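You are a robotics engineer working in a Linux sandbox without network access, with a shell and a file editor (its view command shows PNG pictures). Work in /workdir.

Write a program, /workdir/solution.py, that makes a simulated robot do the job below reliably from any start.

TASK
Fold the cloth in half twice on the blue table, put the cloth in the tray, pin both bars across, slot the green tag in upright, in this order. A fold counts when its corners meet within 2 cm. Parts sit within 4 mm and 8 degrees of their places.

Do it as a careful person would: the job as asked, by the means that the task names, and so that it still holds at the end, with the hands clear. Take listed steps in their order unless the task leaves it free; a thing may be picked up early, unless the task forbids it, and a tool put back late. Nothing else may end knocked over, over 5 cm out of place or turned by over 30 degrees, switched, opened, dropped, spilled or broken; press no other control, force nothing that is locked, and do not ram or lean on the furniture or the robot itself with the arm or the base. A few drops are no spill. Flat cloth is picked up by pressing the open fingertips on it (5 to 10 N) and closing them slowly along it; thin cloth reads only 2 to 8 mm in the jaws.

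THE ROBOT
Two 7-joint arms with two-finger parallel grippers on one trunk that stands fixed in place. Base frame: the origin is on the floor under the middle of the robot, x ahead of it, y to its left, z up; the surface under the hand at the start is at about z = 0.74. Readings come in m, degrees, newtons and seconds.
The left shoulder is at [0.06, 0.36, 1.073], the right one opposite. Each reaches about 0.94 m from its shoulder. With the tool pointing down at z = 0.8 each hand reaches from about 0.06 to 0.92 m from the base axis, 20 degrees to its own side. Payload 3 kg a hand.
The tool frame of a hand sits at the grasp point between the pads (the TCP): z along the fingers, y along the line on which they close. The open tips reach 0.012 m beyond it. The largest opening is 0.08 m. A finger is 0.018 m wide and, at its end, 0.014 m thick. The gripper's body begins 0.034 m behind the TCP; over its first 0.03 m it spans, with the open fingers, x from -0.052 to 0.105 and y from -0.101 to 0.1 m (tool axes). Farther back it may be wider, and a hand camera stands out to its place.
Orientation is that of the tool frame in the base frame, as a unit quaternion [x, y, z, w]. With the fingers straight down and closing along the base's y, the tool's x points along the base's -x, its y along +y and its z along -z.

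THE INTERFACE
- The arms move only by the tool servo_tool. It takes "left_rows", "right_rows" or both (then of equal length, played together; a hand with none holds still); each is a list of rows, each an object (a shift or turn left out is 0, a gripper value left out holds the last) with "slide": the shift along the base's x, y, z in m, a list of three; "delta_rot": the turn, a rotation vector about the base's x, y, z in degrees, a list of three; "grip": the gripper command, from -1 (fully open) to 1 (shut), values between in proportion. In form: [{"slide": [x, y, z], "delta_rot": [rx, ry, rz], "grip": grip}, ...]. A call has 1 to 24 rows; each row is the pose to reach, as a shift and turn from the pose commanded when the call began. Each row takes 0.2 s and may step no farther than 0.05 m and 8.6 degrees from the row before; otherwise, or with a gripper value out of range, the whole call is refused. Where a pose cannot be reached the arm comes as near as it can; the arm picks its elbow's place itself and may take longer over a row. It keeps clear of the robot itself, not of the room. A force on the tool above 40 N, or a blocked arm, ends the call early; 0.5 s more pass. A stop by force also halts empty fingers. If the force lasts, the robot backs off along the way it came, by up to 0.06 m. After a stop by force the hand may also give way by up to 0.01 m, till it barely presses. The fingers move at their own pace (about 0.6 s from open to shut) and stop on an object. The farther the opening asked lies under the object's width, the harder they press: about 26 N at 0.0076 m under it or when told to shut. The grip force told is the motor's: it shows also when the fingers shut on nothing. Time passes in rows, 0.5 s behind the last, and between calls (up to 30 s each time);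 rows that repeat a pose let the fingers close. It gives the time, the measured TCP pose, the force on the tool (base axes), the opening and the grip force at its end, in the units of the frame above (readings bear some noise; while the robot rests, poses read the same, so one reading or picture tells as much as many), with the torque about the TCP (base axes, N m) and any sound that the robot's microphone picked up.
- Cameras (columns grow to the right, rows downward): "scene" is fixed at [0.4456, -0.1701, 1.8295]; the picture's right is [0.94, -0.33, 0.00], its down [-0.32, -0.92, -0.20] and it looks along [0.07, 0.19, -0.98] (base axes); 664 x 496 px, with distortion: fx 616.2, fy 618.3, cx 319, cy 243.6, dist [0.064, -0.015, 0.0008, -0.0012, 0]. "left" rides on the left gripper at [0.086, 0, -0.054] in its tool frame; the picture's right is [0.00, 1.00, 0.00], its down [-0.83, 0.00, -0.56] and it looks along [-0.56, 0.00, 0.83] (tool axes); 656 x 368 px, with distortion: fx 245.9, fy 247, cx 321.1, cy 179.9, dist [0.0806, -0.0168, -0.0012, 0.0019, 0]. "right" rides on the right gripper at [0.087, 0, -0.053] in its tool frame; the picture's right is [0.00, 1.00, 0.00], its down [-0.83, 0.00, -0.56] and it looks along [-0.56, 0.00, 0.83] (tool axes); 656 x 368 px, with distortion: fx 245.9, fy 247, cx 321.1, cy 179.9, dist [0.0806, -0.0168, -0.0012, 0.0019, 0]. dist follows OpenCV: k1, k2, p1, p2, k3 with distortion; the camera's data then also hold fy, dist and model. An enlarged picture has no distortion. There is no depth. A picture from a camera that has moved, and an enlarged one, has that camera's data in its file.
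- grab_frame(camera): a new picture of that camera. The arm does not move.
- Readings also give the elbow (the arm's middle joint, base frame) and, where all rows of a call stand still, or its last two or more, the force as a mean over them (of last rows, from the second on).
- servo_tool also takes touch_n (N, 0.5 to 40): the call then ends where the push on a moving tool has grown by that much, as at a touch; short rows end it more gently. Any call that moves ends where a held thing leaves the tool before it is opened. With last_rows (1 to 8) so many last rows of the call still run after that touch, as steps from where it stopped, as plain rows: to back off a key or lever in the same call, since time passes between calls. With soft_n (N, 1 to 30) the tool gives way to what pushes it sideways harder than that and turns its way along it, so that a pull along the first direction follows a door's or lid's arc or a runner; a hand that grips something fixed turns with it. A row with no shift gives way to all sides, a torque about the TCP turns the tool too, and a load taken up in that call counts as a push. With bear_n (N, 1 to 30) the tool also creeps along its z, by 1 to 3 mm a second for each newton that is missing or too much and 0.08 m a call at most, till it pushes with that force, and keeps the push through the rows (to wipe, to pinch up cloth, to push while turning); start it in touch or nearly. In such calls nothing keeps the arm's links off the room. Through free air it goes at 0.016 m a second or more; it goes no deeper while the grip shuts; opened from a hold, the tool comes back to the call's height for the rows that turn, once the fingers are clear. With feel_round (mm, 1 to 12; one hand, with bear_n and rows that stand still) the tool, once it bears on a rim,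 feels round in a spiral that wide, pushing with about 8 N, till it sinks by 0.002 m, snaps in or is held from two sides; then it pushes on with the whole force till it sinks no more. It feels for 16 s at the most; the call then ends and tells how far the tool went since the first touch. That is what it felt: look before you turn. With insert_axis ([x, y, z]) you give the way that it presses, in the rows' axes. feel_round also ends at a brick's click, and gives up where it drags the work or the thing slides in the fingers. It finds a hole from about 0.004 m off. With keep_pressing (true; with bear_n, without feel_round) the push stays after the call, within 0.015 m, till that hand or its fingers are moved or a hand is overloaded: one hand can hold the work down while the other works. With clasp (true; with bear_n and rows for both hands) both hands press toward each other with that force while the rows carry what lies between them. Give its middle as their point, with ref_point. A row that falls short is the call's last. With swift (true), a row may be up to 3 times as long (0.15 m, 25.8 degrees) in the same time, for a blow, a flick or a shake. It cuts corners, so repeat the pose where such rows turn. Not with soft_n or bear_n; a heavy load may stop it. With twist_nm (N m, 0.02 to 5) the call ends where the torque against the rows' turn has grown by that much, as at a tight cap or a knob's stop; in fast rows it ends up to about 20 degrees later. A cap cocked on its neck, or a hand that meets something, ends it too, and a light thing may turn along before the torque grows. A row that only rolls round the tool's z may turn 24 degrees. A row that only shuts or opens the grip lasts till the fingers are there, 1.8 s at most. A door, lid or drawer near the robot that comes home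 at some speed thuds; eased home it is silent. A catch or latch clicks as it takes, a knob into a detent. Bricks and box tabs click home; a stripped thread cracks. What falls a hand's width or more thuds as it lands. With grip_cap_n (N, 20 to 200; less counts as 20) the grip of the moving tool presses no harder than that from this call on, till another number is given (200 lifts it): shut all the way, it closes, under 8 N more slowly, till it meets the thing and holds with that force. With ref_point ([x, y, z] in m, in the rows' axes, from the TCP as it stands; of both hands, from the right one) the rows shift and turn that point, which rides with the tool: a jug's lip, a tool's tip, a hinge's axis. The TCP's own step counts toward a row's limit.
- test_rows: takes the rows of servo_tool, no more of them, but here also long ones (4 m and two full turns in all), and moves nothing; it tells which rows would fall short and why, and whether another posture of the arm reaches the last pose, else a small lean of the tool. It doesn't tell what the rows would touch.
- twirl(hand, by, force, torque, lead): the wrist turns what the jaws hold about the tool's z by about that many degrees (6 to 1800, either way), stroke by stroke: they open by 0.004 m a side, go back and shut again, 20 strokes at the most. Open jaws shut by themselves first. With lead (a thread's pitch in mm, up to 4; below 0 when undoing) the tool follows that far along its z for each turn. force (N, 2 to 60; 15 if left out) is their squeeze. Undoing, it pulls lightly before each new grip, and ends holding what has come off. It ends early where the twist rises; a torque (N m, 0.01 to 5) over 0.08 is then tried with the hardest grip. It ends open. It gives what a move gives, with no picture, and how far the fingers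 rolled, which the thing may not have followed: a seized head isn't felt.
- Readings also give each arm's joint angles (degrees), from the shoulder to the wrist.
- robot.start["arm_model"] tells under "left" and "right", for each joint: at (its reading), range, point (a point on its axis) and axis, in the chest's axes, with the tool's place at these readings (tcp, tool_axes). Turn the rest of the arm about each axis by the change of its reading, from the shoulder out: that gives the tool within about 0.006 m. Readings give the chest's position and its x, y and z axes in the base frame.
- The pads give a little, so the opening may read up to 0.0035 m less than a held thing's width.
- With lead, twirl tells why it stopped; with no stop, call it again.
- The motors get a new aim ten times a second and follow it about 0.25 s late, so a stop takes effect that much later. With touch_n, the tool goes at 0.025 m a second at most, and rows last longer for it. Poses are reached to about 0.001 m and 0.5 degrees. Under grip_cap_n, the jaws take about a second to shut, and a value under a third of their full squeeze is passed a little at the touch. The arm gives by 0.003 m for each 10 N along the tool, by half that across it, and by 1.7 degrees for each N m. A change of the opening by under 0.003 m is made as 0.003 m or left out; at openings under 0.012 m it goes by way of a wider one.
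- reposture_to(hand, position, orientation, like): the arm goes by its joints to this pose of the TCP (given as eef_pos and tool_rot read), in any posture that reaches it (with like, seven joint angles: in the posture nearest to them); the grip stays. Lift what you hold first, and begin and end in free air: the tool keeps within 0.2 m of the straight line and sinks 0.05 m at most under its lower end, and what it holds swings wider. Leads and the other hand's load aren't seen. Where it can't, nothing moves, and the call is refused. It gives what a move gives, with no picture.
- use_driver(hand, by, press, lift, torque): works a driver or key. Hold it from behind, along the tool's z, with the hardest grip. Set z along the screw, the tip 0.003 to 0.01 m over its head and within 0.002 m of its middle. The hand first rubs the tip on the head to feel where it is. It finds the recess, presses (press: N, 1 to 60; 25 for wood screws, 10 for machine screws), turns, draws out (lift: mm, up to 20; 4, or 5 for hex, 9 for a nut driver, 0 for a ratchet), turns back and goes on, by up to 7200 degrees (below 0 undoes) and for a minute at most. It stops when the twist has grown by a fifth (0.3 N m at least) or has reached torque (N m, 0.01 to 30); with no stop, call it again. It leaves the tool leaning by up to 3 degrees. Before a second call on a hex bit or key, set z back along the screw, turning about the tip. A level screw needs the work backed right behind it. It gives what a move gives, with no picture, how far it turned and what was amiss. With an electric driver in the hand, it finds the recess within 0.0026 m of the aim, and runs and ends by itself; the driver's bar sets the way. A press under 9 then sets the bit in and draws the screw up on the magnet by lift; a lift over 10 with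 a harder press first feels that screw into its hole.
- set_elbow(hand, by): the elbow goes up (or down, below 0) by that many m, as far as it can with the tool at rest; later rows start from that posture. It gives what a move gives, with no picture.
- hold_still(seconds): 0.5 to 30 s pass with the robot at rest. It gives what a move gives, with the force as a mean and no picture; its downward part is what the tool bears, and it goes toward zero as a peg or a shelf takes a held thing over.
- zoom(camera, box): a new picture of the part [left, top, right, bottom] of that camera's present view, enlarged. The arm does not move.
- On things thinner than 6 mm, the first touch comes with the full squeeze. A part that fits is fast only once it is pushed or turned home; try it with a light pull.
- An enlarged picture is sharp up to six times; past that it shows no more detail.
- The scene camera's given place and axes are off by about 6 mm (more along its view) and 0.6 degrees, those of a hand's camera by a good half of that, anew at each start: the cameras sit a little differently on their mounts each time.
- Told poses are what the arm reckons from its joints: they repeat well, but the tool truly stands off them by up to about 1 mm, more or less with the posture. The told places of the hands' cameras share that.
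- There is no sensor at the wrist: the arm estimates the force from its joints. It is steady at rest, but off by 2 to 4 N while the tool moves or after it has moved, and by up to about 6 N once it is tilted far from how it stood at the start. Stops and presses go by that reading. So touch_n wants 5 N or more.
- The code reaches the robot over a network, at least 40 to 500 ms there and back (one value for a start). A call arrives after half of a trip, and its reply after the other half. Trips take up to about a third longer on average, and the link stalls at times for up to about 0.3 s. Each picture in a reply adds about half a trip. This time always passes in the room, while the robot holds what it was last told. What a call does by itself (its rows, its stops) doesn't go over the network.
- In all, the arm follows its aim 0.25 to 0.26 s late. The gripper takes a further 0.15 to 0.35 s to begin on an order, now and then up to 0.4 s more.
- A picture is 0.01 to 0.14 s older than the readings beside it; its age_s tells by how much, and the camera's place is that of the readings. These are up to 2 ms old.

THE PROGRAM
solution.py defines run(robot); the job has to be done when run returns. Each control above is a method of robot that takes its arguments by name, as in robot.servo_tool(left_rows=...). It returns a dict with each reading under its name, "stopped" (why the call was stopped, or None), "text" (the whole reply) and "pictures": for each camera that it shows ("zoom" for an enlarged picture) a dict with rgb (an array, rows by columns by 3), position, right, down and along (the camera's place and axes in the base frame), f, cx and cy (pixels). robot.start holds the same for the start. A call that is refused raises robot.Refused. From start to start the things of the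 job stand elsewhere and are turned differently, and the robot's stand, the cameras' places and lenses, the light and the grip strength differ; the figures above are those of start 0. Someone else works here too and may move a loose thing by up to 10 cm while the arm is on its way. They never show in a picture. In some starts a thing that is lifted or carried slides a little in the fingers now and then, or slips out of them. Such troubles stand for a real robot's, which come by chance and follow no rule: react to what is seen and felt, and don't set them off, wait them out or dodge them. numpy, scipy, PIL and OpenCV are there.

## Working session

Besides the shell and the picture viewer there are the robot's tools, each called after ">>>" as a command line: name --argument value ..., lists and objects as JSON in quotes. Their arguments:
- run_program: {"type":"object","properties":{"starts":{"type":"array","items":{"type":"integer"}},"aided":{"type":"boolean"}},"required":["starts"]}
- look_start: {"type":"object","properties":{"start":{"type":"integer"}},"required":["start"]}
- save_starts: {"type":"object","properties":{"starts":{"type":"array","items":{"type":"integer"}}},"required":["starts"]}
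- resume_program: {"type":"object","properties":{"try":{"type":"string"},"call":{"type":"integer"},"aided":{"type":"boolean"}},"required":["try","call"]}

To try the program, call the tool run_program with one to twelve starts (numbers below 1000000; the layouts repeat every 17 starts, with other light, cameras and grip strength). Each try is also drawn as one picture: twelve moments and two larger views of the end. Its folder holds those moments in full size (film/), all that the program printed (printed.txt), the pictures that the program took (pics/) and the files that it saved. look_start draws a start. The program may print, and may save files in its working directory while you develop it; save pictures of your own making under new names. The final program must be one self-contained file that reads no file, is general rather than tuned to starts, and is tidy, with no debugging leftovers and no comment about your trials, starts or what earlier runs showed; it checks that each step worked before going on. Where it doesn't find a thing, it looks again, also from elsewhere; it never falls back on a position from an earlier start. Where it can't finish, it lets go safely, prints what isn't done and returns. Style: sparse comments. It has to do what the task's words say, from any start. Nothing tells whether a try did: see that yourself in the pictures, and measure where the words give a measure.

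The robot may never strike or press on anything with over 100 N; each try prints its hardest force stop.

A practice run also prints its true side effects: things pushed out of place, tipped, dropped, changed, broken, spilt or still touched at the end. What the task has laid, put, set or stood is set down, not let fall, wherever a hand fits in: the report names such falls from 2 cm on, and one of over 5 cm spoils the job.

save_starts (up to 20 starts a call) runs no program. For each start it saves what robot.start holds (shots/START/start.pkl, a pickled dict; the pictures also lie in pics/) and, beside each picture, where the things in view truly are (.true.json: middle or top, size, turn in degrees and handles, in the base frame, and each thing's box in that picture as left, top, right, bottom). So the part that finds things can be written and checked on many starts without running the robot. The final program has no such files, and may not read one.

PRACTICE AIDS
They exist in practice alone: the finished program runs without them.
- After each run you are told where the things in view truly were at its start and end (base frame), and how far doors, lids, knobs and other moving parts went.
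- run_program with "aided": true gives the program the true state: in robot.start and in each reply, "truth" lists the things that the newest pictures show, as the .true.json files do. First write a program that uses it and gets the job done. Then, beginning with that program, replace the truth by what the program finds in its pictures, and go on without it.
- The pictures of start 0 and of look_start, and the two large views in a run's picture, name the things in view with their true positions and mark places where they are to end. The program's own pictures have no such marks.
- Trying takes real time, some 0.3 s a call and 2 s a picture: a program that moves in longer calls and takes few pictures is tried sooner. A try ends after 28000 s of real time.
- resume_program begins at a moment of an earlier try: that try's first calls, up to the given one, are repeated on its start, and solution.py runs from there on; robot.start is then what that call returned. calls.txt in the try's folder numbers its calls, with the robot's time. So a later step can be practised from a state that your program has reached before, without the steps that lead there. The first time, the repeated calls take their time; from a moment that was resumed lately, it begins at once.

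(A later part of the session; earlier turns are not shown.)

```bash
cd /workdir && cat src/e_job.py | head -420
```

```text
class Job:
    def __init__(self, robot):
        self.arms = Arms(robot)
        self.corner = self.cloth = self.tray = self.tag = self.rod = self.leg = self.back_tip = self.hem = None
        self.bars = []
        self.offset = ROD_GRIP
        self.to_do = ["fold the cloth twice", "put it in the tray", "pin both bars", "slot the green tag"]

    def spot(self, x, y, z):
        """A place measured from the table's near right corner."""
        return level(self.corner + vec(x, y, 0), z)

    def attempt(self, step, *hands, tries=4):
        """Repeats a step till it works; after a mishap the hands let go and draw back."""
        for _ in range(tries):
            try:
                return step()
            except Mishap as mishap:
                trouble = mishap
                note("MISHAP", step.__name__, mishap)  # dbg
                self.arms.let_go(*hands)
                for hand in hands:
                    self.arms.settle(hand)
        raise GiveUp(trouble)

    # Finding things

    def overviews(self, middle):
        """Wide views of the table: the scene camera's first, then the hands'."""
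        arms = self.arms
        arms.home(*HANDS)
        yield arms.view("scene")
        for hand, yaw, offset in (("right", 0, -0.1), ("left", 0, 0.15), ("right", 50, 0), ("left", -50, 0)):
            view = arms.look(hand, level(middle + offset * Y, TABLE), yaw, 10, 0.48)
            arms.home(hand)
            yield view

    def survey(self):
        middle = vec(0.6, 0, TABLE)
        for view in self.overviews(middle):
            self.cloth = self.cloth or find_cloth(view, middle - 0.1 * Y, 0.25)
            self.tray = self.tray or find_tray(view, middle + 0.2 * Y, 0.25)
            green = find_green(view, level(middle + 0.15 * X, TAG_TOP), 0.25)
            self.tag = self.tag if green is None else (green.mean(0), 90)
            if self.cloth and self.tray and self.tag:
                return
        raise GiveUp("the cloth, the tray and the green tag were not all found")

    def calibrate(self, hand):
        """Corrects the hand's camera by three views of the open cloth; gives the last, widest one."""
        arms, side = self.arms, SIDE[hand]
        for _ in range(3):
            middle = self.cloth[0]
            end = middle + side * 0.1 * Y
            views = [arms.look(hand, end, -160 * side, 0, 0.27), arms.look(hand, end, -90 * side, 10, 0.19),
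                     arms.look(hand, middle - 0.02 * X, 0, 8, 0.42)]
            self.cloth = find_cloth(views[-1], middle, 0.12) or self.cloth
            mount = find_mount(views, *self.cloth)
            note("mount", hand, mount is not None and (np.degrees(mount[:3]), mount[3:] * 1000))  # dbg
            if mount is not None:
                arms.mount[hand] = mount
                return views[-1]
        raise GiveUp(f"the {hand} camera could not be checked on the cloth")

    def locate_corner(self, view):
        for yaw, distance in ((0, 0.36), (40, 0.46), (-30, 0.5)):
            self.corner = find_table(view)
            if self.corner is not None:
                return
            view = self.arms.look("right", self.cloth[0] - vec(0.1, 0.15, 0), yaw, 5, distance)
        raise GiveUp("the table's corner is not to be seen")

    def prepare(self):
        self.survey()
        self.calibrate("left")
        self.arms.home("left")
        view = self.calibrate("right")
        self.locate_corner(view)
        self.bars = find_bars(view, self.spot(0.38, 0.2, TABLE), 0.2)
        check(self, "survey")  # dbg

    def locate_tray(self, hand):
        for yaw, distance in ((90, 0.33), (90, 0.42), (30, 0.45)):
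            for _ in range(2):
                guess = self.tray[0]
                found = find_tray(self.arms.look(hand, guess, -SIDE[hand] * yaw, 5, distance), guess, 0.13)
                if not found:
                    break
                self.tray = found
                check(self, "tray")  # dbg
                if np.linalg.norm(found[0] - guess) < 0.03:
                    return
        raise GiveUp("the tray is not to be seen")

    def locate_bar(self, guess, yaw=0):
        """The middle and heading of the loose bar nearest to the robot, and any other one in sight."""
        views = [(guess, yaw, 0.28), (guess, yaw, 0.42), (guess, 60, 0.36),
                 (self.spot(0.25, 0.2, TABLE), 0, 0.45), (self.spot(0.25, 0.5, TABLE), 50, 0.45)]
        for target, yaw, distance in views:
            for _ in range(2):
                view = self.arms.look("right", target, yaw, 5, distance, width=0.08)
                loose = [bar for bar in find_bars(view, target, 0.2) if gap_to(bar[0], self.tray, TRAY) > 0]
                if not loose:
                    break
                nearest, *others = sorted(loose, key=lambda bar: bar[0][0])
                self.bars = others or [bar for bar in self.bars if gap_to(bar[0], nearest, BAR) > 0.01]
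                bar = refine_bar(view, *nearest)
                if bar and np.linalg.norm(bar[0] - target) < 0.05 and distance < 0.3:
                    check(self, "bar", *bar)  # dbg
                    return *bar, others
                target, distance = nearest[0], 0.28
        raise GiveUp("a bar is not to be seen")

    def locate_rod(self):
        """Finds the bar that lies under the cloth by its bare end."""
        middle, course = self.rod
        self.arms.home("left")
        for yaw, distance in ((course, 0.28), (course, 0.36), (course + 40, 0.3)):
            found = find_rod(self.arms.look("right", middle, yaw, 5, distance, width=0.08), middle, course)
            if found:
                self.rod = found
                check(self, "bar", *found)  # dbg
                return
        raise GiveUp("the bar under the cloth is not to be seen")

    def locate_tag(self, hand, guess):
        """The green tag's place and heading, and whether it stands upright."""
        wide = [(self.spot(0.25, y, TAG_TOP), 0.4) for y in (0.3, 0.5)]
        for target, distance in [(guess, 0.2), (guess, 0.32), *wide]:
            for _ in range(3):
                view = self.arms.look(hand, level(target, TAG_TOP), 0, -5, distance, width=0.08)
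                green = find_green(view, level(target, TAG_TOP), 0.25)
                if green is None:
                    break
                place = green.mean(0)
                if distance < 0.3 and np.linalg.norm((place - target)[:2]) < 0.03:
                    fallen = find_fallen_tag(view, place)
                    if fallen:
                        # Only a tag that lies flat keeps its outline when seen from elsewhere.
                        again = find_fallen_tag(self.arms.look(hand, fallen[0], -50 * SIDE[hand], -5, 0.25), place)
                        fallen = fallen if again and np.linalg.norm(again[0] - fallen[0]) < 0.012 else None
                    found = fallen or find_tag(view, place)
                    note("REL tag", found, bool(fallen), [(t["centre"], t["yaw"], t["tilt"]) for t in truths("green tag")])  # dbg
                    if found:
                        return *found, not fallen
                target, distance = place, 0.2
        raise GiveUp("the green tag is not to be seen")

    def cloth_ends(self, width):
        """Brings each hand over its end of the flat cloth; gives the middles of those ends."""
        arms = self.arms
        for _ in range(4):
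            middle, yaw = self.cloth
            along = heading(yaw + 90)
            for hand in HANDS:
                arms.rise(hand, 0.85)
            arms.move({hand: (level(middle + SIDE[hand] * 0.15 * along, 0.86), opposed(hand, yaw + 90, 5))
                       for hand in HANDS}, width=0.08, rest=1)
            views = {hand: arms.view(hand) for hand in HANDS}
            ends = {hand: find_cloth_end(views[hand], middle + SIDE[hand] * CLOTH[1] / 2 * along,
                                         SIDE[hand] * along, width) for hand in HANDS}
            check(self, "ends", ends)  # dbg
            if all(end is not None for end in ends.values()):
                self.cloth = (ends["left"] + ends["right"]) / 2, bearing(ends["left"] - ends["right"]) - 90
                return ends
            arms.home("left")
            self.cloth = find_cloth(arms.look("right", middle, 0, 8, 0.42), middle, 0.15, width) or self.cloth
        raise GiveUp("the cloth does not lie as it should")

    # Handling the bars

    def choose_grip(self, middle, course, others):
        """How far short of a bar's middle the hand can reach it and has room, if anywhere."""
        along, across = heading(course), heading(course + 90)
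        for offset in (ROD_GRIP, 0.1):
            point = level(middle - offset * along, BAR_GRIP)
            tips = point + np.outer([-0.023, 0.023], across)
            room = [gap_to(self.tag[0] - TAG[0] / 2 * Y + np.outer([0, 0.06], X), (point - 0.027 * along, course), (0.19, 0.23)),
                    gap_to(tips, self.tray, TRAY), *(gap_to(tips, bar, BAR) for bar in others)]
            if np.min(room) > 0.008 and stretch("right", point, facing(course, BAR_PITCH)) < STRETCH:
                return offset
        return None

    def way_out(self, middle, course):
        """How far a bar has to go back along itself to be clear of the tags."""
        tip = middle + BAR[0] / 2 * heading(course) - self.tag[0]
        return min(0.24, max(tip[1] + 0.095, 0) / max(heading(course)[1], 0.5)) * (tip[0] > -0.09)

    def draw_bar(self, middle, course):
        """Slides a bar that cannot be gripped into the open, with both fingertips pressed on its end."""
        arms, along = self.arms, heading(course)
        point = level(middle - 0.095 * along, TABLE + BAR_HEIGHT)
        position, turn = leaning("right", point + 0.012 * Z, facing(wrap(course - 90, 180)), point, along, 26)
        back = -max(self.way_out(middle, course), 0.06) * along
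        nearer = -max(np.linalg.norm((point + back - SHOULDER["right"])[:2]) - 0.74, 0) * X
        self.bars.insert(0, (middle + back + nearer, course))
        arms.go("right", position + 0.08 * Z, turn, width=0.02)
        arms.go("right", position + 0.015 * Z, step=0.02)
        arms.go("right", position - 0.003 * Z, step=0.003, touch_n=6)
        arms.grip(["right"], [None] * 4, bear_n=6)
        arms.trace(["right"], [back, back + nearer], 0.008, bear_n=6)
        arms.rise("right", 0.88)

    def close_on_bar(self, point, turn, width):
        arms = self.arms
        arms.rise("right", point[2] + 0.07)
        arms.go("right", point + 0.07 * Z, turn, width=width)
        arms.go("right", point + 0.025 * Z, step=0.015)
        if not arms.lower("right", point):
            raise Mishap("the fingers met something above the bar")
        arms.grip(["right"], [0], grip_cap_n=200)
        if abs(arms.width("right") - BAR[1]) > 0.004:
            raise Mishap("the bar was missed")

    def bar_slide(self):
        """How far the held bar lies ahead of its place in the right hand, judged by its near hole."""
        position, turn = self.arms.pose("right")
        frame = turn * facing(0, BAR_PITCH).inv()
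        expected = position + frame.apply(vec(self.offset - HOLE, 0, TABLE + BAR_HEIGHT - BAR_GRIP))
        hole = find_hole(self.arms.view("right", fingers=False), expected, frame.apply(X), frame.apply(Y))
        note("in hand", None if hole is None else frame.inv().apply(hole - expected) * 1000)  # dbg
        check(self, "held", "right")  # dbg
        return np.inf if hole is None else (hole - expected) @ frame.apply(X)

    def set_bar_down(self, middle, course):
        """Carries the held bar low over the table, and lays it with its middle at the given place."""
        arms = self.arms
        position, turn = arms.pose("right")
        point = level(middle - self.offset * heading(course), BAR_GRIP)
        self.bars.insert(0, (level(middle, TABLE + BAR_HEIGHT), course))
        turn = spin(Z, course - yaw_of(turn)) * turn
        arms.go("right", self.spot(0.16, 0.2, max(position[2], 0.86)), turn, step=0.03)
        arms.settle("right", 12)
        arms.go("right", level(point, position[2]), step=0.03)
        arms.go("right", point + 0.03 * Z, step=0.02)
        arms.lower("right", point)
        arms.grip(["right"], [0.04])
        arms.trace(["right"], [0.025 * Z, 0.06 * heading(course) + 0.105 * Z], 0.025)

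    def take_bar(self):
        """Lifts a loose bar by its near end and brings it round the tags into the open.

        Gives the slide that the camera reads for a bar that has not slid.
        """
        arms = self.arms
        for _ in range(4):
            guess = min((bar[0] for bar in self.bars), key=lambda middle: middle[0], default=self.spot(0.38, 0.2, TABLE))
            middle, course, others = self.locate_bar(guess)
            course = 70 + wrap(course - 70, 180)
            self.offset = self.choose_grip(middle, course, others)
            note("grip", self.offset, others)  # dbg
            if self.offset:
                break
            self.draw_bar(middle, course)
        else:
            raise GiveUp("a bar lies where it cannot be gripped")
        self.bars.insert(0, (middle, course))
        point = level(middle - self.offset * heading(course), BAR_GRIP)
        self.close_on_bar(point, facing(course, BAR_PITCH), 0.033)
        slide = self.bar_slide()
        if abs(slide) > 0.008:
            raise Mishap("the bar was moved")
        try:
            arms.shift(["right"], 0.04 * Z, step=0.01)
            arms.trace(["right"], [-self.way_out(middle, course) * heading(course),
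                                   self.spot(0.16, 0.11, BAR_GRIP) - point], 0.025)
        except Mishap:
            self.bars[0] = level(arms.place("right") + middle - point, middle[2]), course
            raise
        self.bars.pop(0)
        return slide

    # The first fold

    def check_cloth_held(self):
        if not all(0.001 < self.arms.width(hand) < 0.012 for hand in HANDS):
            raise Mishap("the cloth is not in both hands")

    def pinch_midline(self):
        """Gathers both ends of the midline; the jaws stand a little askew, as the cloth's corners do."""
        arms = self.arms
        ends, course = self.cloth_ends(CLOTH[0]), self.cloth[1] + 90
        arms.move({hand: (level(ends[hand] - SIDE[hand] * 0.026 * heading(course), TABLE + 0.022),
                          opposed(hand, course - 12, 5)) for hand in HANDS}, step=0.025, width=0.044)
        for hand in HANDS:
            arms.shift([hand], -0.014 * Z, step=0.002, touch_n=5)
        arms.grip(HANDS, [0.044, 0.044, *np.linspace(0.044, 0, 9), 0, 0], bear_n=5, grip_cap_n=40)
        self.check_cloth_held()
        arms.move({hand: (arms.place(hand) + 0.045 * Z, opposed(hand, course, 5)) for hand in HANDS}, step=0.012)
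        arms.shift(HANDS, 0.085 * Z, step=0.012)
        self.check_cloth_held()

    def pinch_fold(self, ends):
        """Takes the folded strip up again, sliding the fingers up to its fold; a hand that misses goes lower."""
        arms, yaw, empty = self.arms, self.cloth[1], HANDS
        across, along = heading(yaw), heading(yaw + 90)
        for depth in (0.05, 0.0525, 0.054):
            arms.move({hand: (level(ends[hand] - 0.056 * across - SIDE[hand] * 0.033 * along, TABLE + 0.067),
                              opposed(hand, yaw + 90, 5)) for hand in empty}, width=0.04)
            arms.trace(empty, [-depth * Z, 0.01 * across - depth * Z], 0.01)
            if max(arms.place(hand)[2] for hand in empty) > TABLE + 0.022:
                raise Mishap("the fingers met something on the cloth")
            with suppress(Mishap):
                arms.grip(empty, [0.03, 0.02, 0.01, 0], grip_cap_n=40)
            empty = [hand for hand in HANDS if arms.width(hand) <= 0.001]
            if not empty:
                break
            note("MISHAP pinch", empty)  # dbg
            arms.grip(empty, [0.04])
        self.check_cloth_held()
        arms.trace(HANDS, [0.1 * t * across + 0.123 * (1 - (1 - t) ** 1.3) * Z for t in np.linspace(0.1, 1, 10)], 0.013)
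        self.check_cloth_held()
        way = arms.place("left") - arms.place("right")
        slack = (CLOTH[1] - 0.066) * unit(way) - way
        if slack @ way > 0.002:
            arms.move({hand: (arms.place(hand) + SIDE[hand] * 0.45 * slack, arms.turn(hand)) for hand in HANDS}, step=0.01)

    def drape(self, middle, yaw):
        """Lays the cloth that hangs by its fold down as a strip, trailing the hems so that none curls."""
        arms, paths = self.arms, {}
        start = level(middle + 0.1 * heading(yaw), TABLE + 0.139)
        arms.swing(HANDS, arms.between(), start, yaw + 90 - bearing(arms.place("left") - arms.between()), pace=3)
        chain = spin(Z, yaw).apply([(0, 0, -0.012), (-0.045, 0, -0.026), (-0.08, 0, -0.037), (-0.15, 0, -0.119)])
        for hand in HANDS:
            paths[hand] = [(*leaning(hand, point, opposed(hand, yaw + 90, 5), point), None)
                           for point in arms.place(hand) + walk(chain, 0.01)]
        self.cloth = middle, yaw
        arms.play(paths)
        arms.grip(HANDS, [0.04, 0.04])
        arms.shift(HANDS, 0.1 * Z, step=0.025)
        strip(self, "draped")  # dbg

    def fold_lengthwise(self):
        self.pinch_midline()
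        self.drape(self.spot(0.23, 0.22, TABLE), 0)

    # The second fold

    def lay_out_rod(self):
        """Lays a bar across the table's near edge, to fold the strip over."""
        self.arms.home("left")
        self.take_bar()
        place = self.spot(0.052, 0.233, TABLE + BAR_HEIGHT)
        self.set_bar_down(place, 0)
        self.arms.settle("right")
        middle, course, _ = self.locate_bar(place - 0.02 * X)
        self.rod = middle, wrap(course, 180)
        if np.linalg.norm(middle - place) > 0.015 or abs(self.rod[1]) > 3:
            self.bars.insert(0, self.rod)
            raise Mishap("the bar does not lie where it was put")

    def drape_over_rod(self):
        """Lays the strip across the rod, a little off its middle, till it lies so."""
        aim, bias = vec(EDGE - ROD_GRIP - CLOTH[0] / 4, -ROD_LEAD, 0), vec(0.005, 0, 0)
        for again in range(5):
            ends = self.cloth_ends(CLOTH[0] / 2)
            middle, course = self.rod
            miss = spin(Z, -course).apply(self.cloth[0] - middle) - aim
            note("REL strip miss", np.round(miss[:2] * 1000, 1), "yaw", round(self.cloth[1] - course, 1))  # dbg
            if abs(miss[0]) < 0.012 and abs(miss[1]) < 0.007 and abs(self.cloth[1] - course) < 4:
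                return
            bias -= 0.5 * np.clip(miss, -0.01, 0.01) * (again > 0)
            self.pinch_fold(ends)
            self.drape(middle + spin(Z, course).apply(aim + bias), course)
            self.locate_rod()
        raise GiveUp("the strip does not come to lie right over the bar")

    def rod_axes(self):
        """The way the held rod points, and the way that the cloth is laid down across it."""
        course = yaw_of(self.arms.turn("right"))
        return heading(course), heading(course - 90)

    def leg_tip(self, side, length):
        """Where a leg's corners hang, if it is that long and that far ahead of the rod."""
        along, ahead = self.rod_axes()
        return self.arms.place("right") + EDGE * along + side * ahead - length * Z

    def level_rod(self):
        """Tilts the right hand till the rod, which may have sagged in the fingers, is level."""
        arms, length = self.arms, self.offset + BAR[0] / 2
        position, (along, ahead) = arms.place("right"), self.rod_axes()
        tip = position + length * along + (TABLE - BAR_GRIP) * Z
        arms.grip(["left"], [0.06, 0.06])
        arms.rise("left", position[2] + 0.03)
        arms.go("left", position + (SPAN + 0.17) * along + 0.04 * Z, facing(bearing(-along), BAR_PITCH))
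        for _ in range(4):
            sag = find_sag(arms.look("left", tip - 0.09 * Z, bearing(-along), -30, 0.24), tip, ahead)
            note("REL sag", round(sag * 1000, 1))  # dbg
            check(self, "held", "right")  # dbg
            if abs(sag) < 0.004:
                return
            arms.go("right", position, spin(ahead, np.clip(np.degrees(sag / length), -2, 8)) * arms.turn("right"))
        raise Mishap("the rod does not come level")

    def measure_leg(self):
        """How far the front leg hangs below the hand, by a low view and one from above."""
        arms, usual = self.arms, self.leg_tip(0.019, 0.198)
        position, (along, _) = arms.place("right"), self.rod_axes()
        views = [arms.look("left", usual, bearing(-along), -30, 0.26, True)]
        say(self, "A")  # dbg
        arms.go("left", position + (SPAN + 0.11) * along + 0.03 * Z, facing(bearing(-along), BAR_PITCH))
        arms.go("left", position + SPAN * along + 0.03 * Z, rest=2)
        views.append(arms.zoom("left", usual))
        tips = [find_leg_tip(view, usual, along) for view in views]
        slopes = [(tip - view.eye) @ along / (view.eye - tip)[2] for tip, view in zip(tips, views)]
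        length = (position - usual)[2] + (tips[1] - tips[0]) @ along / (slopes[0] - slopes[1])
        note("REL leg", round(length * 1000, 1))  # dbg
        if not 0.15 < length < 0.25:
            raise Mishap("the cloth does not hang as it should")
        return length

    def clamp(self):
        """Levels the rod and measures the cloth on it; then the left hand grips the rod through the cloth."""
        arms = self.arms
        self.level_rod()
        self.leg = self.measure_leg()
        arms.shift(["left"], -0.026 * Z, step=0.013)
        arms.grip(["left"], [*np.repeat([0.048, 0.04, 0.035, 0.031, 0.028], 2), 0], grip_cap_n=40)
```

```bash
cd /workdir && sed -n 421,760p src/e_job.py; cat src/f_run.py
```

```text
        if abs(arms.width("left") - BAR[1] - 0.003) > 0.005:
            raise Mishap("the left hand missed the rod")
        usual, along = self.leg_tip(-0.025, LEGS - self.leg), self.rod_axes()[0]
        self.back_tip = (find_leg_tip(arms.zoom("left", usual), usual, along) - arms.place("right")) @ along
        say(self, "C")  # dbg
        note("REL back", np.round(self.back_tip * 1000, 1))  # dbg

    def unclamp(self):
        arms, along = self.arms, self.rod_axes()[0]
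        arms.grip(["left"], [0.044])
        arms.trace(["left"], [0.014 * along + 0.02 * Z, 0.07 * along + 0.09 * Z], 0.025)

    def grip_rod(self):
        arms = self.arms
        middle, course = self.rod
        self.offset = ROD_GRIP
        point, turn = level(middle - ROD_GRIP * heading(course), BAR_GRIP), facing(course, BAR_PITCH)
        arms.home("left")
        arms.go("right", level(middle + 0.07 * heading(course), 0.92), turn, width=0.04)
        arms.settle("right")
        self.close_on_bar(point, turn, 0.04)
        if abs(self.bar_slide()) > 0.008:
            raise Mishap("the rod was moved")

    def stroke_fold(self):
        """Strokes the fold back along the rod, lest the upper layer creep out over the lower one when lifted."""
        arms, (middle, course) = self.arms, self.rod
        along = heading(course)
        start = level(middle + ((self.cloth[0] - middle) @ along - 0.028) * along, TABLE + 0.035)
        arms.home("left")
        arms.go("right", level(start, 0.88), facing(course, BAR_PITCH), width=0)
        arms.settle("right")
        arms.go("right", start + 0.025 * Z, step=0.02)
        arms.trace(["right"], [-0.025 * Z, -0.025 * Z - 0.039 * along], 0.004)
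        arms.rise("right", 0.84)
        strip(self, "dragged")  # dbg

    def lift_strip(self):
        """Lifts the rod with the strip hanging over it."""
        arms = self.arms
        self.drape_over_rod()
        try:
            self.stroke_fold()
            self.grip_rod()
            arms.go("right", level(arms.place("right"), HANG), step=0.012)
        except Mishap:
            arms.let_go("right")
            self.locate_rod()
            raise

    def present_rod(self):
        """Brings the cloth on the rod over the bare table, where the left hand takes the rod's tip."""
        position, turn = self.arms.pose("right")
        self.arms.swing(["right"], position, self.spot(0.09, 0.13, position[2]), 90 - yaw_of(turn), pace=5)
        self.arms.settle("right", 12)
        say(self, "turned")  # dbg
        self.attempt(self.clamp)

    def hang_on_rod(self):
        self.attempt(self.lay_out_rod, "right", tries=6)
        self.attempt(self.lift_strip, *HANDS)
        self.arms.swing(["right"], np.zeros(3), 0.12 * X, 0)
        self.arms.settle("right", 12)

    def trail(self, length, floor, depth):
        """Lands a hanging leg and drags it, sinking by that depth, till its hem lies flat."""
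        ahead = self.rod_axes()[1]
        touch = (floor + length - self.arms.place("right")[2]) * Z
        self.arms.trace(HANDS, [touch + 0.009 * Z, touch + 0.04 * ahead - 0.58 * depth * Z, touch + 0.07 * ahead - depth * Z])

    def lay_front_leg(self, floor):
        arms, (along, ahead) = self.arms, self.rod_axes()
        self.trail(self.leg, floor, 0.019 if self.leg > 0.186 else 0.015)
        say(self, "drag")  # dbg
        for pull in (0.012, 0.03, 0.045):
            arms.trace(HANDS, [pull * ahead, (pull - 0.033) * ahead], 0.01)
            near = level(self.leg_tip(0, 0), floor + 0.001)
            hem = find_hem(arms.zoom("left", near), near, along)
            if hem is not None:
                self.hem = hem + HEM_CREEP * ahead
                return
        raise GiveUp("the hem is not seen where it was laid")

    def lay_back_leg(self, floor):
        """Lands the back leg behind the front one's hem, and trails it nearly up to there."""
        arms, length, hem = self.arms, LEGS - self.leg, self.hem.mean(0)
        position, (along, ahead) = arms.place("right"), self.rod_axes()
        say(self, "hover")  # dbg
        start = ((hem - position) @ ahead - 0.023) * ahead + (floor + length + 0.012 - position[2]) * Z
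        side = np.clip((hem - position) @ along - self.back_tip - 0.003, -0.022, 0.02) * along
        note("REL hem", ((self.hem - position) @ np.array([ahead, along]).T * 1000).round().tolist(), "side", round(side @ along * 1000))  # dbg
        arms.trace(HANDS, [start, start + side], 0.01)
        self.trail(length, floor, 0.026)
        say(self, "trailed")  # dbg

    def lay(self, floor, room=np.inf):
        """Lays the hanging cloth down folded; leaning the fold forward draws the upper hem onto the lower one.

        Where the rod has no room to go that far, it draws the hem from higher up and comes back.
        """
        arms, ahead = self.arms, self.rod_axes()[1]
        self.lay_front_leg(floor)
        self.lay_back_leg(floor)
        position = arms.place("right")
        taut = self.hem.mean(0) @ ahead + 1.5 * (0.2655 - self.leg)
        short = max(taut - room, 0)
        stations = [(position @ ahead, 0.08), (taut - 0.008 + 0.2 * short, 0.08), (min(taut - 0.008, room), 0.08),
                    (taut - short, 0.068)]
        arms.trace(HANDS, [max(x - position @ ahead, 0) * ahead + (TABLE + z - position[2]) * Z for x, z in stations])
        note("REL short", round(short * 1000))  # dbg
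        arms.shift(HANDS, -0.014 * Z, step=0.005, touch_n=8)
        say(self, "laid")  # dbg
        self.unclamp()

    def check_corners(self):
        """The left hand looks down on the corners; gives how far apart they lie."""
        along, ahead = self.rod_axes()
        view = self.arms.look("left", self.hem[0] + 0.015 * ahead, bearing(-along), 0, 0.2, True)
        note("HEM", self.hem.tolist())  # dbg
        say(self, "free")  # dbg
        corners = find_corners(view, self.hem, along)
        if corners is None:
            return np.inf
        note("REL estimate", round(np.linalg.norm(corners[:, None] - corners, axis=2).max() * 1000, 1))  # dbg
        return np.linalg.norm(corners[:, None] - corners, axis=2).max()

    def fold_crosswise(self):
        """Lays the cloth down from the rod, again if its corners do not meet."""
        arms = self.arms
        for slack in SLACKS:
            self.present_rod()
            arms.swing(HANDS, np.zeros(3), np.clip(0.44 - arms.place("right")[0], -0.04, 0) * X, 0)
            self.lay(TABLE)
            arms.shift(["right"], vec(0.016, 0, -0.025), step=0.012)
            if self.check_corners() < MEET + slack - 0.001:
                return
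            arms.home("left")
            self.attempt(self.take_up, "right")
        raise GiveUp("the cloth's corners do not meet")

    def take_up(self):
        """Lifts the folded cloth with the rod short of the fold, so that the front leg hangs longer."""
        arms = self.arms
        if not arms.holds("right"):
            self.locate_rod()
            self.grip_rod()
        position, (along, ahead) = arms.place("right"), self.rod_axes()
        position = level(position + ((self.hem.mean(0) - position) @ ahead + 0.131) * ahead, TABLE + 0.03)
        self.rod = level(position + self.offset * along, TABLE + BAR_HEIGHT), bearing(along)
        arms.go("right", position, step=0.006)
        self.lift_rod(HANG)

    def lift_rod(self, height):
        """Lifts the rod on a curve back over the corners, which then have least way to slide."""
        arms, (along, ahead) = self.arms, self.rod_axes()
        overhang = (self.hem.mean(0) - arms.place("right")) @ along - EDGE + 0.005
        arms.shift(["right"], np.clip(overhang, -0.02, 0.03) * along, step=0.006)
        say(self, "pushed")  # dbg
        rise = (height - arms.place("right")[2]) * Z
        arms.trace(["right"], [share * rise - back * ahead for share, back in ((0.12, 0), (0.4, 0.05), (0.72, 0.11), (1, 0.13))])

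    def lay_in_tray(self):
        arms = self.arms
        for _ in range(3):
            middle, yaw = self.tray
            goal = level(middle + spin(Z, yaw).apply(vec(-0.112, 0.065 - EDGE, 0)), HANG + 0.02)
            arms.swing(HANDS, arms.place("right"), goal, yaw + 90 - yaw_of(arms.turn("right")))
            seen = find_tray(arms.view("left"), middle, 0.13)
            note("REL tray now", seen and (seen[0] - middle) * 1000)  # dbg
            if not seen or np.linalg.norm(seen[0] - middle) < 0.01:
                break
            self.tray = seen
        self.lay(TABLE + 0.004, middle @ self.rod_axes()[1] + PINS[1] - 0.02)
        note("REL rod in tray", np.round((arms.place("right") - middle) * 1000))  # dbg

    def stow(self):
        """Moves the folded cloth into the tray, again if the corners do not meet there, and draws the rod out."""
        arms = self.arms
        arms.home("left")
        self.attempt(self.take_up, "right")
        self.locate_tray("left")
        for slack in SLACKS:
            self.present_rod()
            self.lay_in_tray()
            if self.check_corners() < MEET + slack - 0.001:
                break
            arms.home("left")
            self.lift_rod(HANG + 0.02)
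        else:
            raise GiveUp("the cloth's corners do not meet in the tray")
        arms.shift(["right"], -0.19 * self.rod_axes()[0], step=0.012)
        if self.check_corners() > MEET + 0.006:
            raise GiveUp("the fold came apart as the bar was drawn out")
        arms.home("left")

    # Pinning and tagging

    def push_home(self, hand, seat, loose, play):
        """Lowers the held part into its seat; if it lands on a rim, it is tried all round, first along `loose`."""
        arms, height = self.arms, self.arms.place(hand)[2]
        for i, j in sorted(product(range(-2, 3), range(-1, 2)), key=lambda hop: hop[0] ** 2 + 1.5 * hop[1] ** 2):
            point = seat + 0.003 * (i * loose + j * np.cross(Z, loose))
            arms.rise(hand, height)
            arms.go(hand, level(point, height), rest=1)
            arms.lower(hand, point - 0.002 * Z, 0.003, 6)
            note("seat", (arms.place(hand) - seat) * 1000)  # dbg
            if arms.place(hand)[2] < seat[2] + play:
                return point
        return None

    def pin_bar(self, pins):
        """Sets a loose bar on the pair of pins that stands this far from the tray's middle."""
        arms = self.arms
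        still = self.take_bar()
        self.locate_tray("left")
        arms.home("left")
        middle, course = self.tray[0] + pins * heading(self.tray[1]), self.tray[1] + 90
        along, turn = heading(course), facing(course, BAR_PITCH)
        seat = level(middle - self.offset * along, BAR_GRIP + RIM - TABLE)
        arms.go("right", level(arms.place("right"), seat[2] + 0.045), turn)
        arms.go("right", seat + 0.045 * Z, rest=1)
        slide = self.bar_slide() - still
        if abs(slide) < 0.008:
            arms.go("right", seat - slide * along + 0.028 * Z, step=0.01)
            point = self.push_home("right", seat - slide * along, along, 0.004)
            if point is not None:
                arms.grip(["right"], [0.034, 0.034])
                middle = level(point + (self.offset + slide) * along, RIM)
                if is_pinned(arms.look("right", middle, course - 90, -10, 0.27, width=0.08), middle, course):
                    return
                self.close_on_bar(point, turn, 0.04)
            arms.rise("right", seat[2] + 0.045)
        self.set_bar_down(self.spot(0.1, 0.21, TABLE), 90)
        raise Mishap("the bar did not go onto its pins")

    def pin_bars(self):
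        with suppress(Mishap):
            self.set_bar_down(self.spot(0.1, 0.21, TABLE), 90)
        for pins in PINS:
            self.attempt(lambda: self.pin_bar(pins), "right", tries=7)

    def take_standing_tag(self, hand, top, course):
        """Lifts the tag by its faces; gives the hand's shift and turn over a pocket that faces the robot."""
        arms, yaw = self.arms, -90 * SIDE[hand]
        arms.go(hand, top + 0.05 * Z, facing(yaw + wrap(course - 90, 180)), width=0.03)
        arms.lower(hand, level(top, TAG_GRIP), force=6)
        arms.grip([hand], [0.012, 0])
        if not 0.001 < arms.width(hand) < 2 * TAG_THICKNESS:
            raise Mishap("the tag was missed")
        arms.shift([hand], 0.06 * Z, step=0.008)
        return np.zeros(3), facing(yaw)

    def take_fallen_tag(self, middle, course):
        """Slides the tag into the open, and there takes it by its edges with the hand leaning forward."""
        arms, clearing = self.arms, self.spot(0.15, 0.2, TABLE)
        for _ in range(4):
            if np.linalg.norm(middle - clearing) < 0.05 and abs(course) < 30:
                break
            arms.go("right", middle + 0.1 * Z, facing(90), width=0)
            arms.go("right", middle + 0.03 * Z, step=0.02)
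            arms.go("right", middle + 0.005 * Z, step=0.003, touch_n=5)
            arms.grip(["right"], [None] * 4, bear_n=6)
            arms.go("right", level(clearing, arms.place("right")[2]), step=0.006, bear_n=6)
            arms.go("right", arms.place("right"), facing(90 - np.clip(course, -90, 150)), bear_n=6)
            middle, course, _ = self.locate_tag("right", clearing)
        point = middle + 0.023 * heading(course)
        arms.go("right", point + 0.08 * Z, facing(course, 40), width=0.064)
        arms.go("right", point + 0.025 * Z, step=0.02)
        arms.go("right", point + 0.005 * Z, step=0.002, touch_n=5)
        arms.shift(["right"], 0.0015 * Z)
        arms.grip(["right"], [0.056, 0])
        if abs(arms.width("right") - TAG[0]) > 0.005:
            raise Mishap("the tag was missed")
        height = arms.place("right")[2] - TABLE - TAG_THICKNESS / 2
        arms.go("right", level(point, TAG_GRIP + 0.06), step=0.01)
        return -height * X, facing(0, -50)

    def slot_tag(self):
        arms, stand = self.arms, self.tag[0]
        pocket = self.tray[0] + POCKET * heading(self.tray[1])
        hand = min(HANDS, key=lambda h: max(stretch(h, level(p, TAG_GRIP), facing(0)) for p in (stand, pocket)))
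        arms.home(*HANDS)
        self.locate_tray(hand)
        square = spin(Z, self.tray[1])
        pocket = level(self.tray[0] + square.apply(POCKET * X), TAG_GRIP - 0.001)
        place, course, upright = self.locate_tag(hand, stand)
        self.tag = place, course
        if upright:
            shift, turn = self.take_standing_tag(hand, place, course)
        else:
            arms.home(hand)
            hand = "right"
            shift, turn = self.take_fallen_tag(place, course)
        seat, turn, position = pocket + square.apply(shift), square * turn, arms.place(hand)
        arms.go(hand, vec(seat[0] + 0.02, min(position[1], seat[1]), position[2]), turn, step=0.03)
        arms.go(hand, level(seat, position[2]), step=0.03)
        arms.go(hand, seat + 0.055 * Z, step=0.01, rest=2)
        check(self, "held", hand)  # dbg
        if self.push_home(hand, seat, square.apply(X), 0.025) is None:
            arms.rise(hand, position[2])
            arms.go(hand, self.spot(0.15, 0.25, position[2]))
            raise Mishap("the tag did not go into its pocket")
        arms.grip([hand], [arms.width(hand) + 0.018] * 2)
        place, course, upright = self.locate_tag(hand, pocket)
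        self.tag = place, course
        if not upright or np.linalg.norm((place - pocket)[:2]) > 0.007:
            raise Mishap("the tag does not stand in its pocket")

    def work(self):
        self.prepare()
        self.attempt(self.fold_lengthwise, *HANDS)
        self.hang_on_rod()
        self.fold_crosswise()
        self.to_do.pop(0)
        self.stow()
        self.to_do.pop(0)
        self.pin_bars()
        self.to_do.pop(0)
        self.attempt(self.slot_tag, *HANDS, tries=7)
        self.to_do.pop(0)


def run(robot):
    job = Job(robot)
    try:
        job.work()
    except (GiveUp, Mishap, robot.Refused) as trouble:
        print(f"Not done: {', '.join(job.to_do)} ({trouble}).")
        with suppress(robot.Refused):
            job.arms.let_go(*HANDS)
    else:
        print("Done.")
    with suppress(Mishap, robot.Refused):
        job.arms.home(*HANDS)
```

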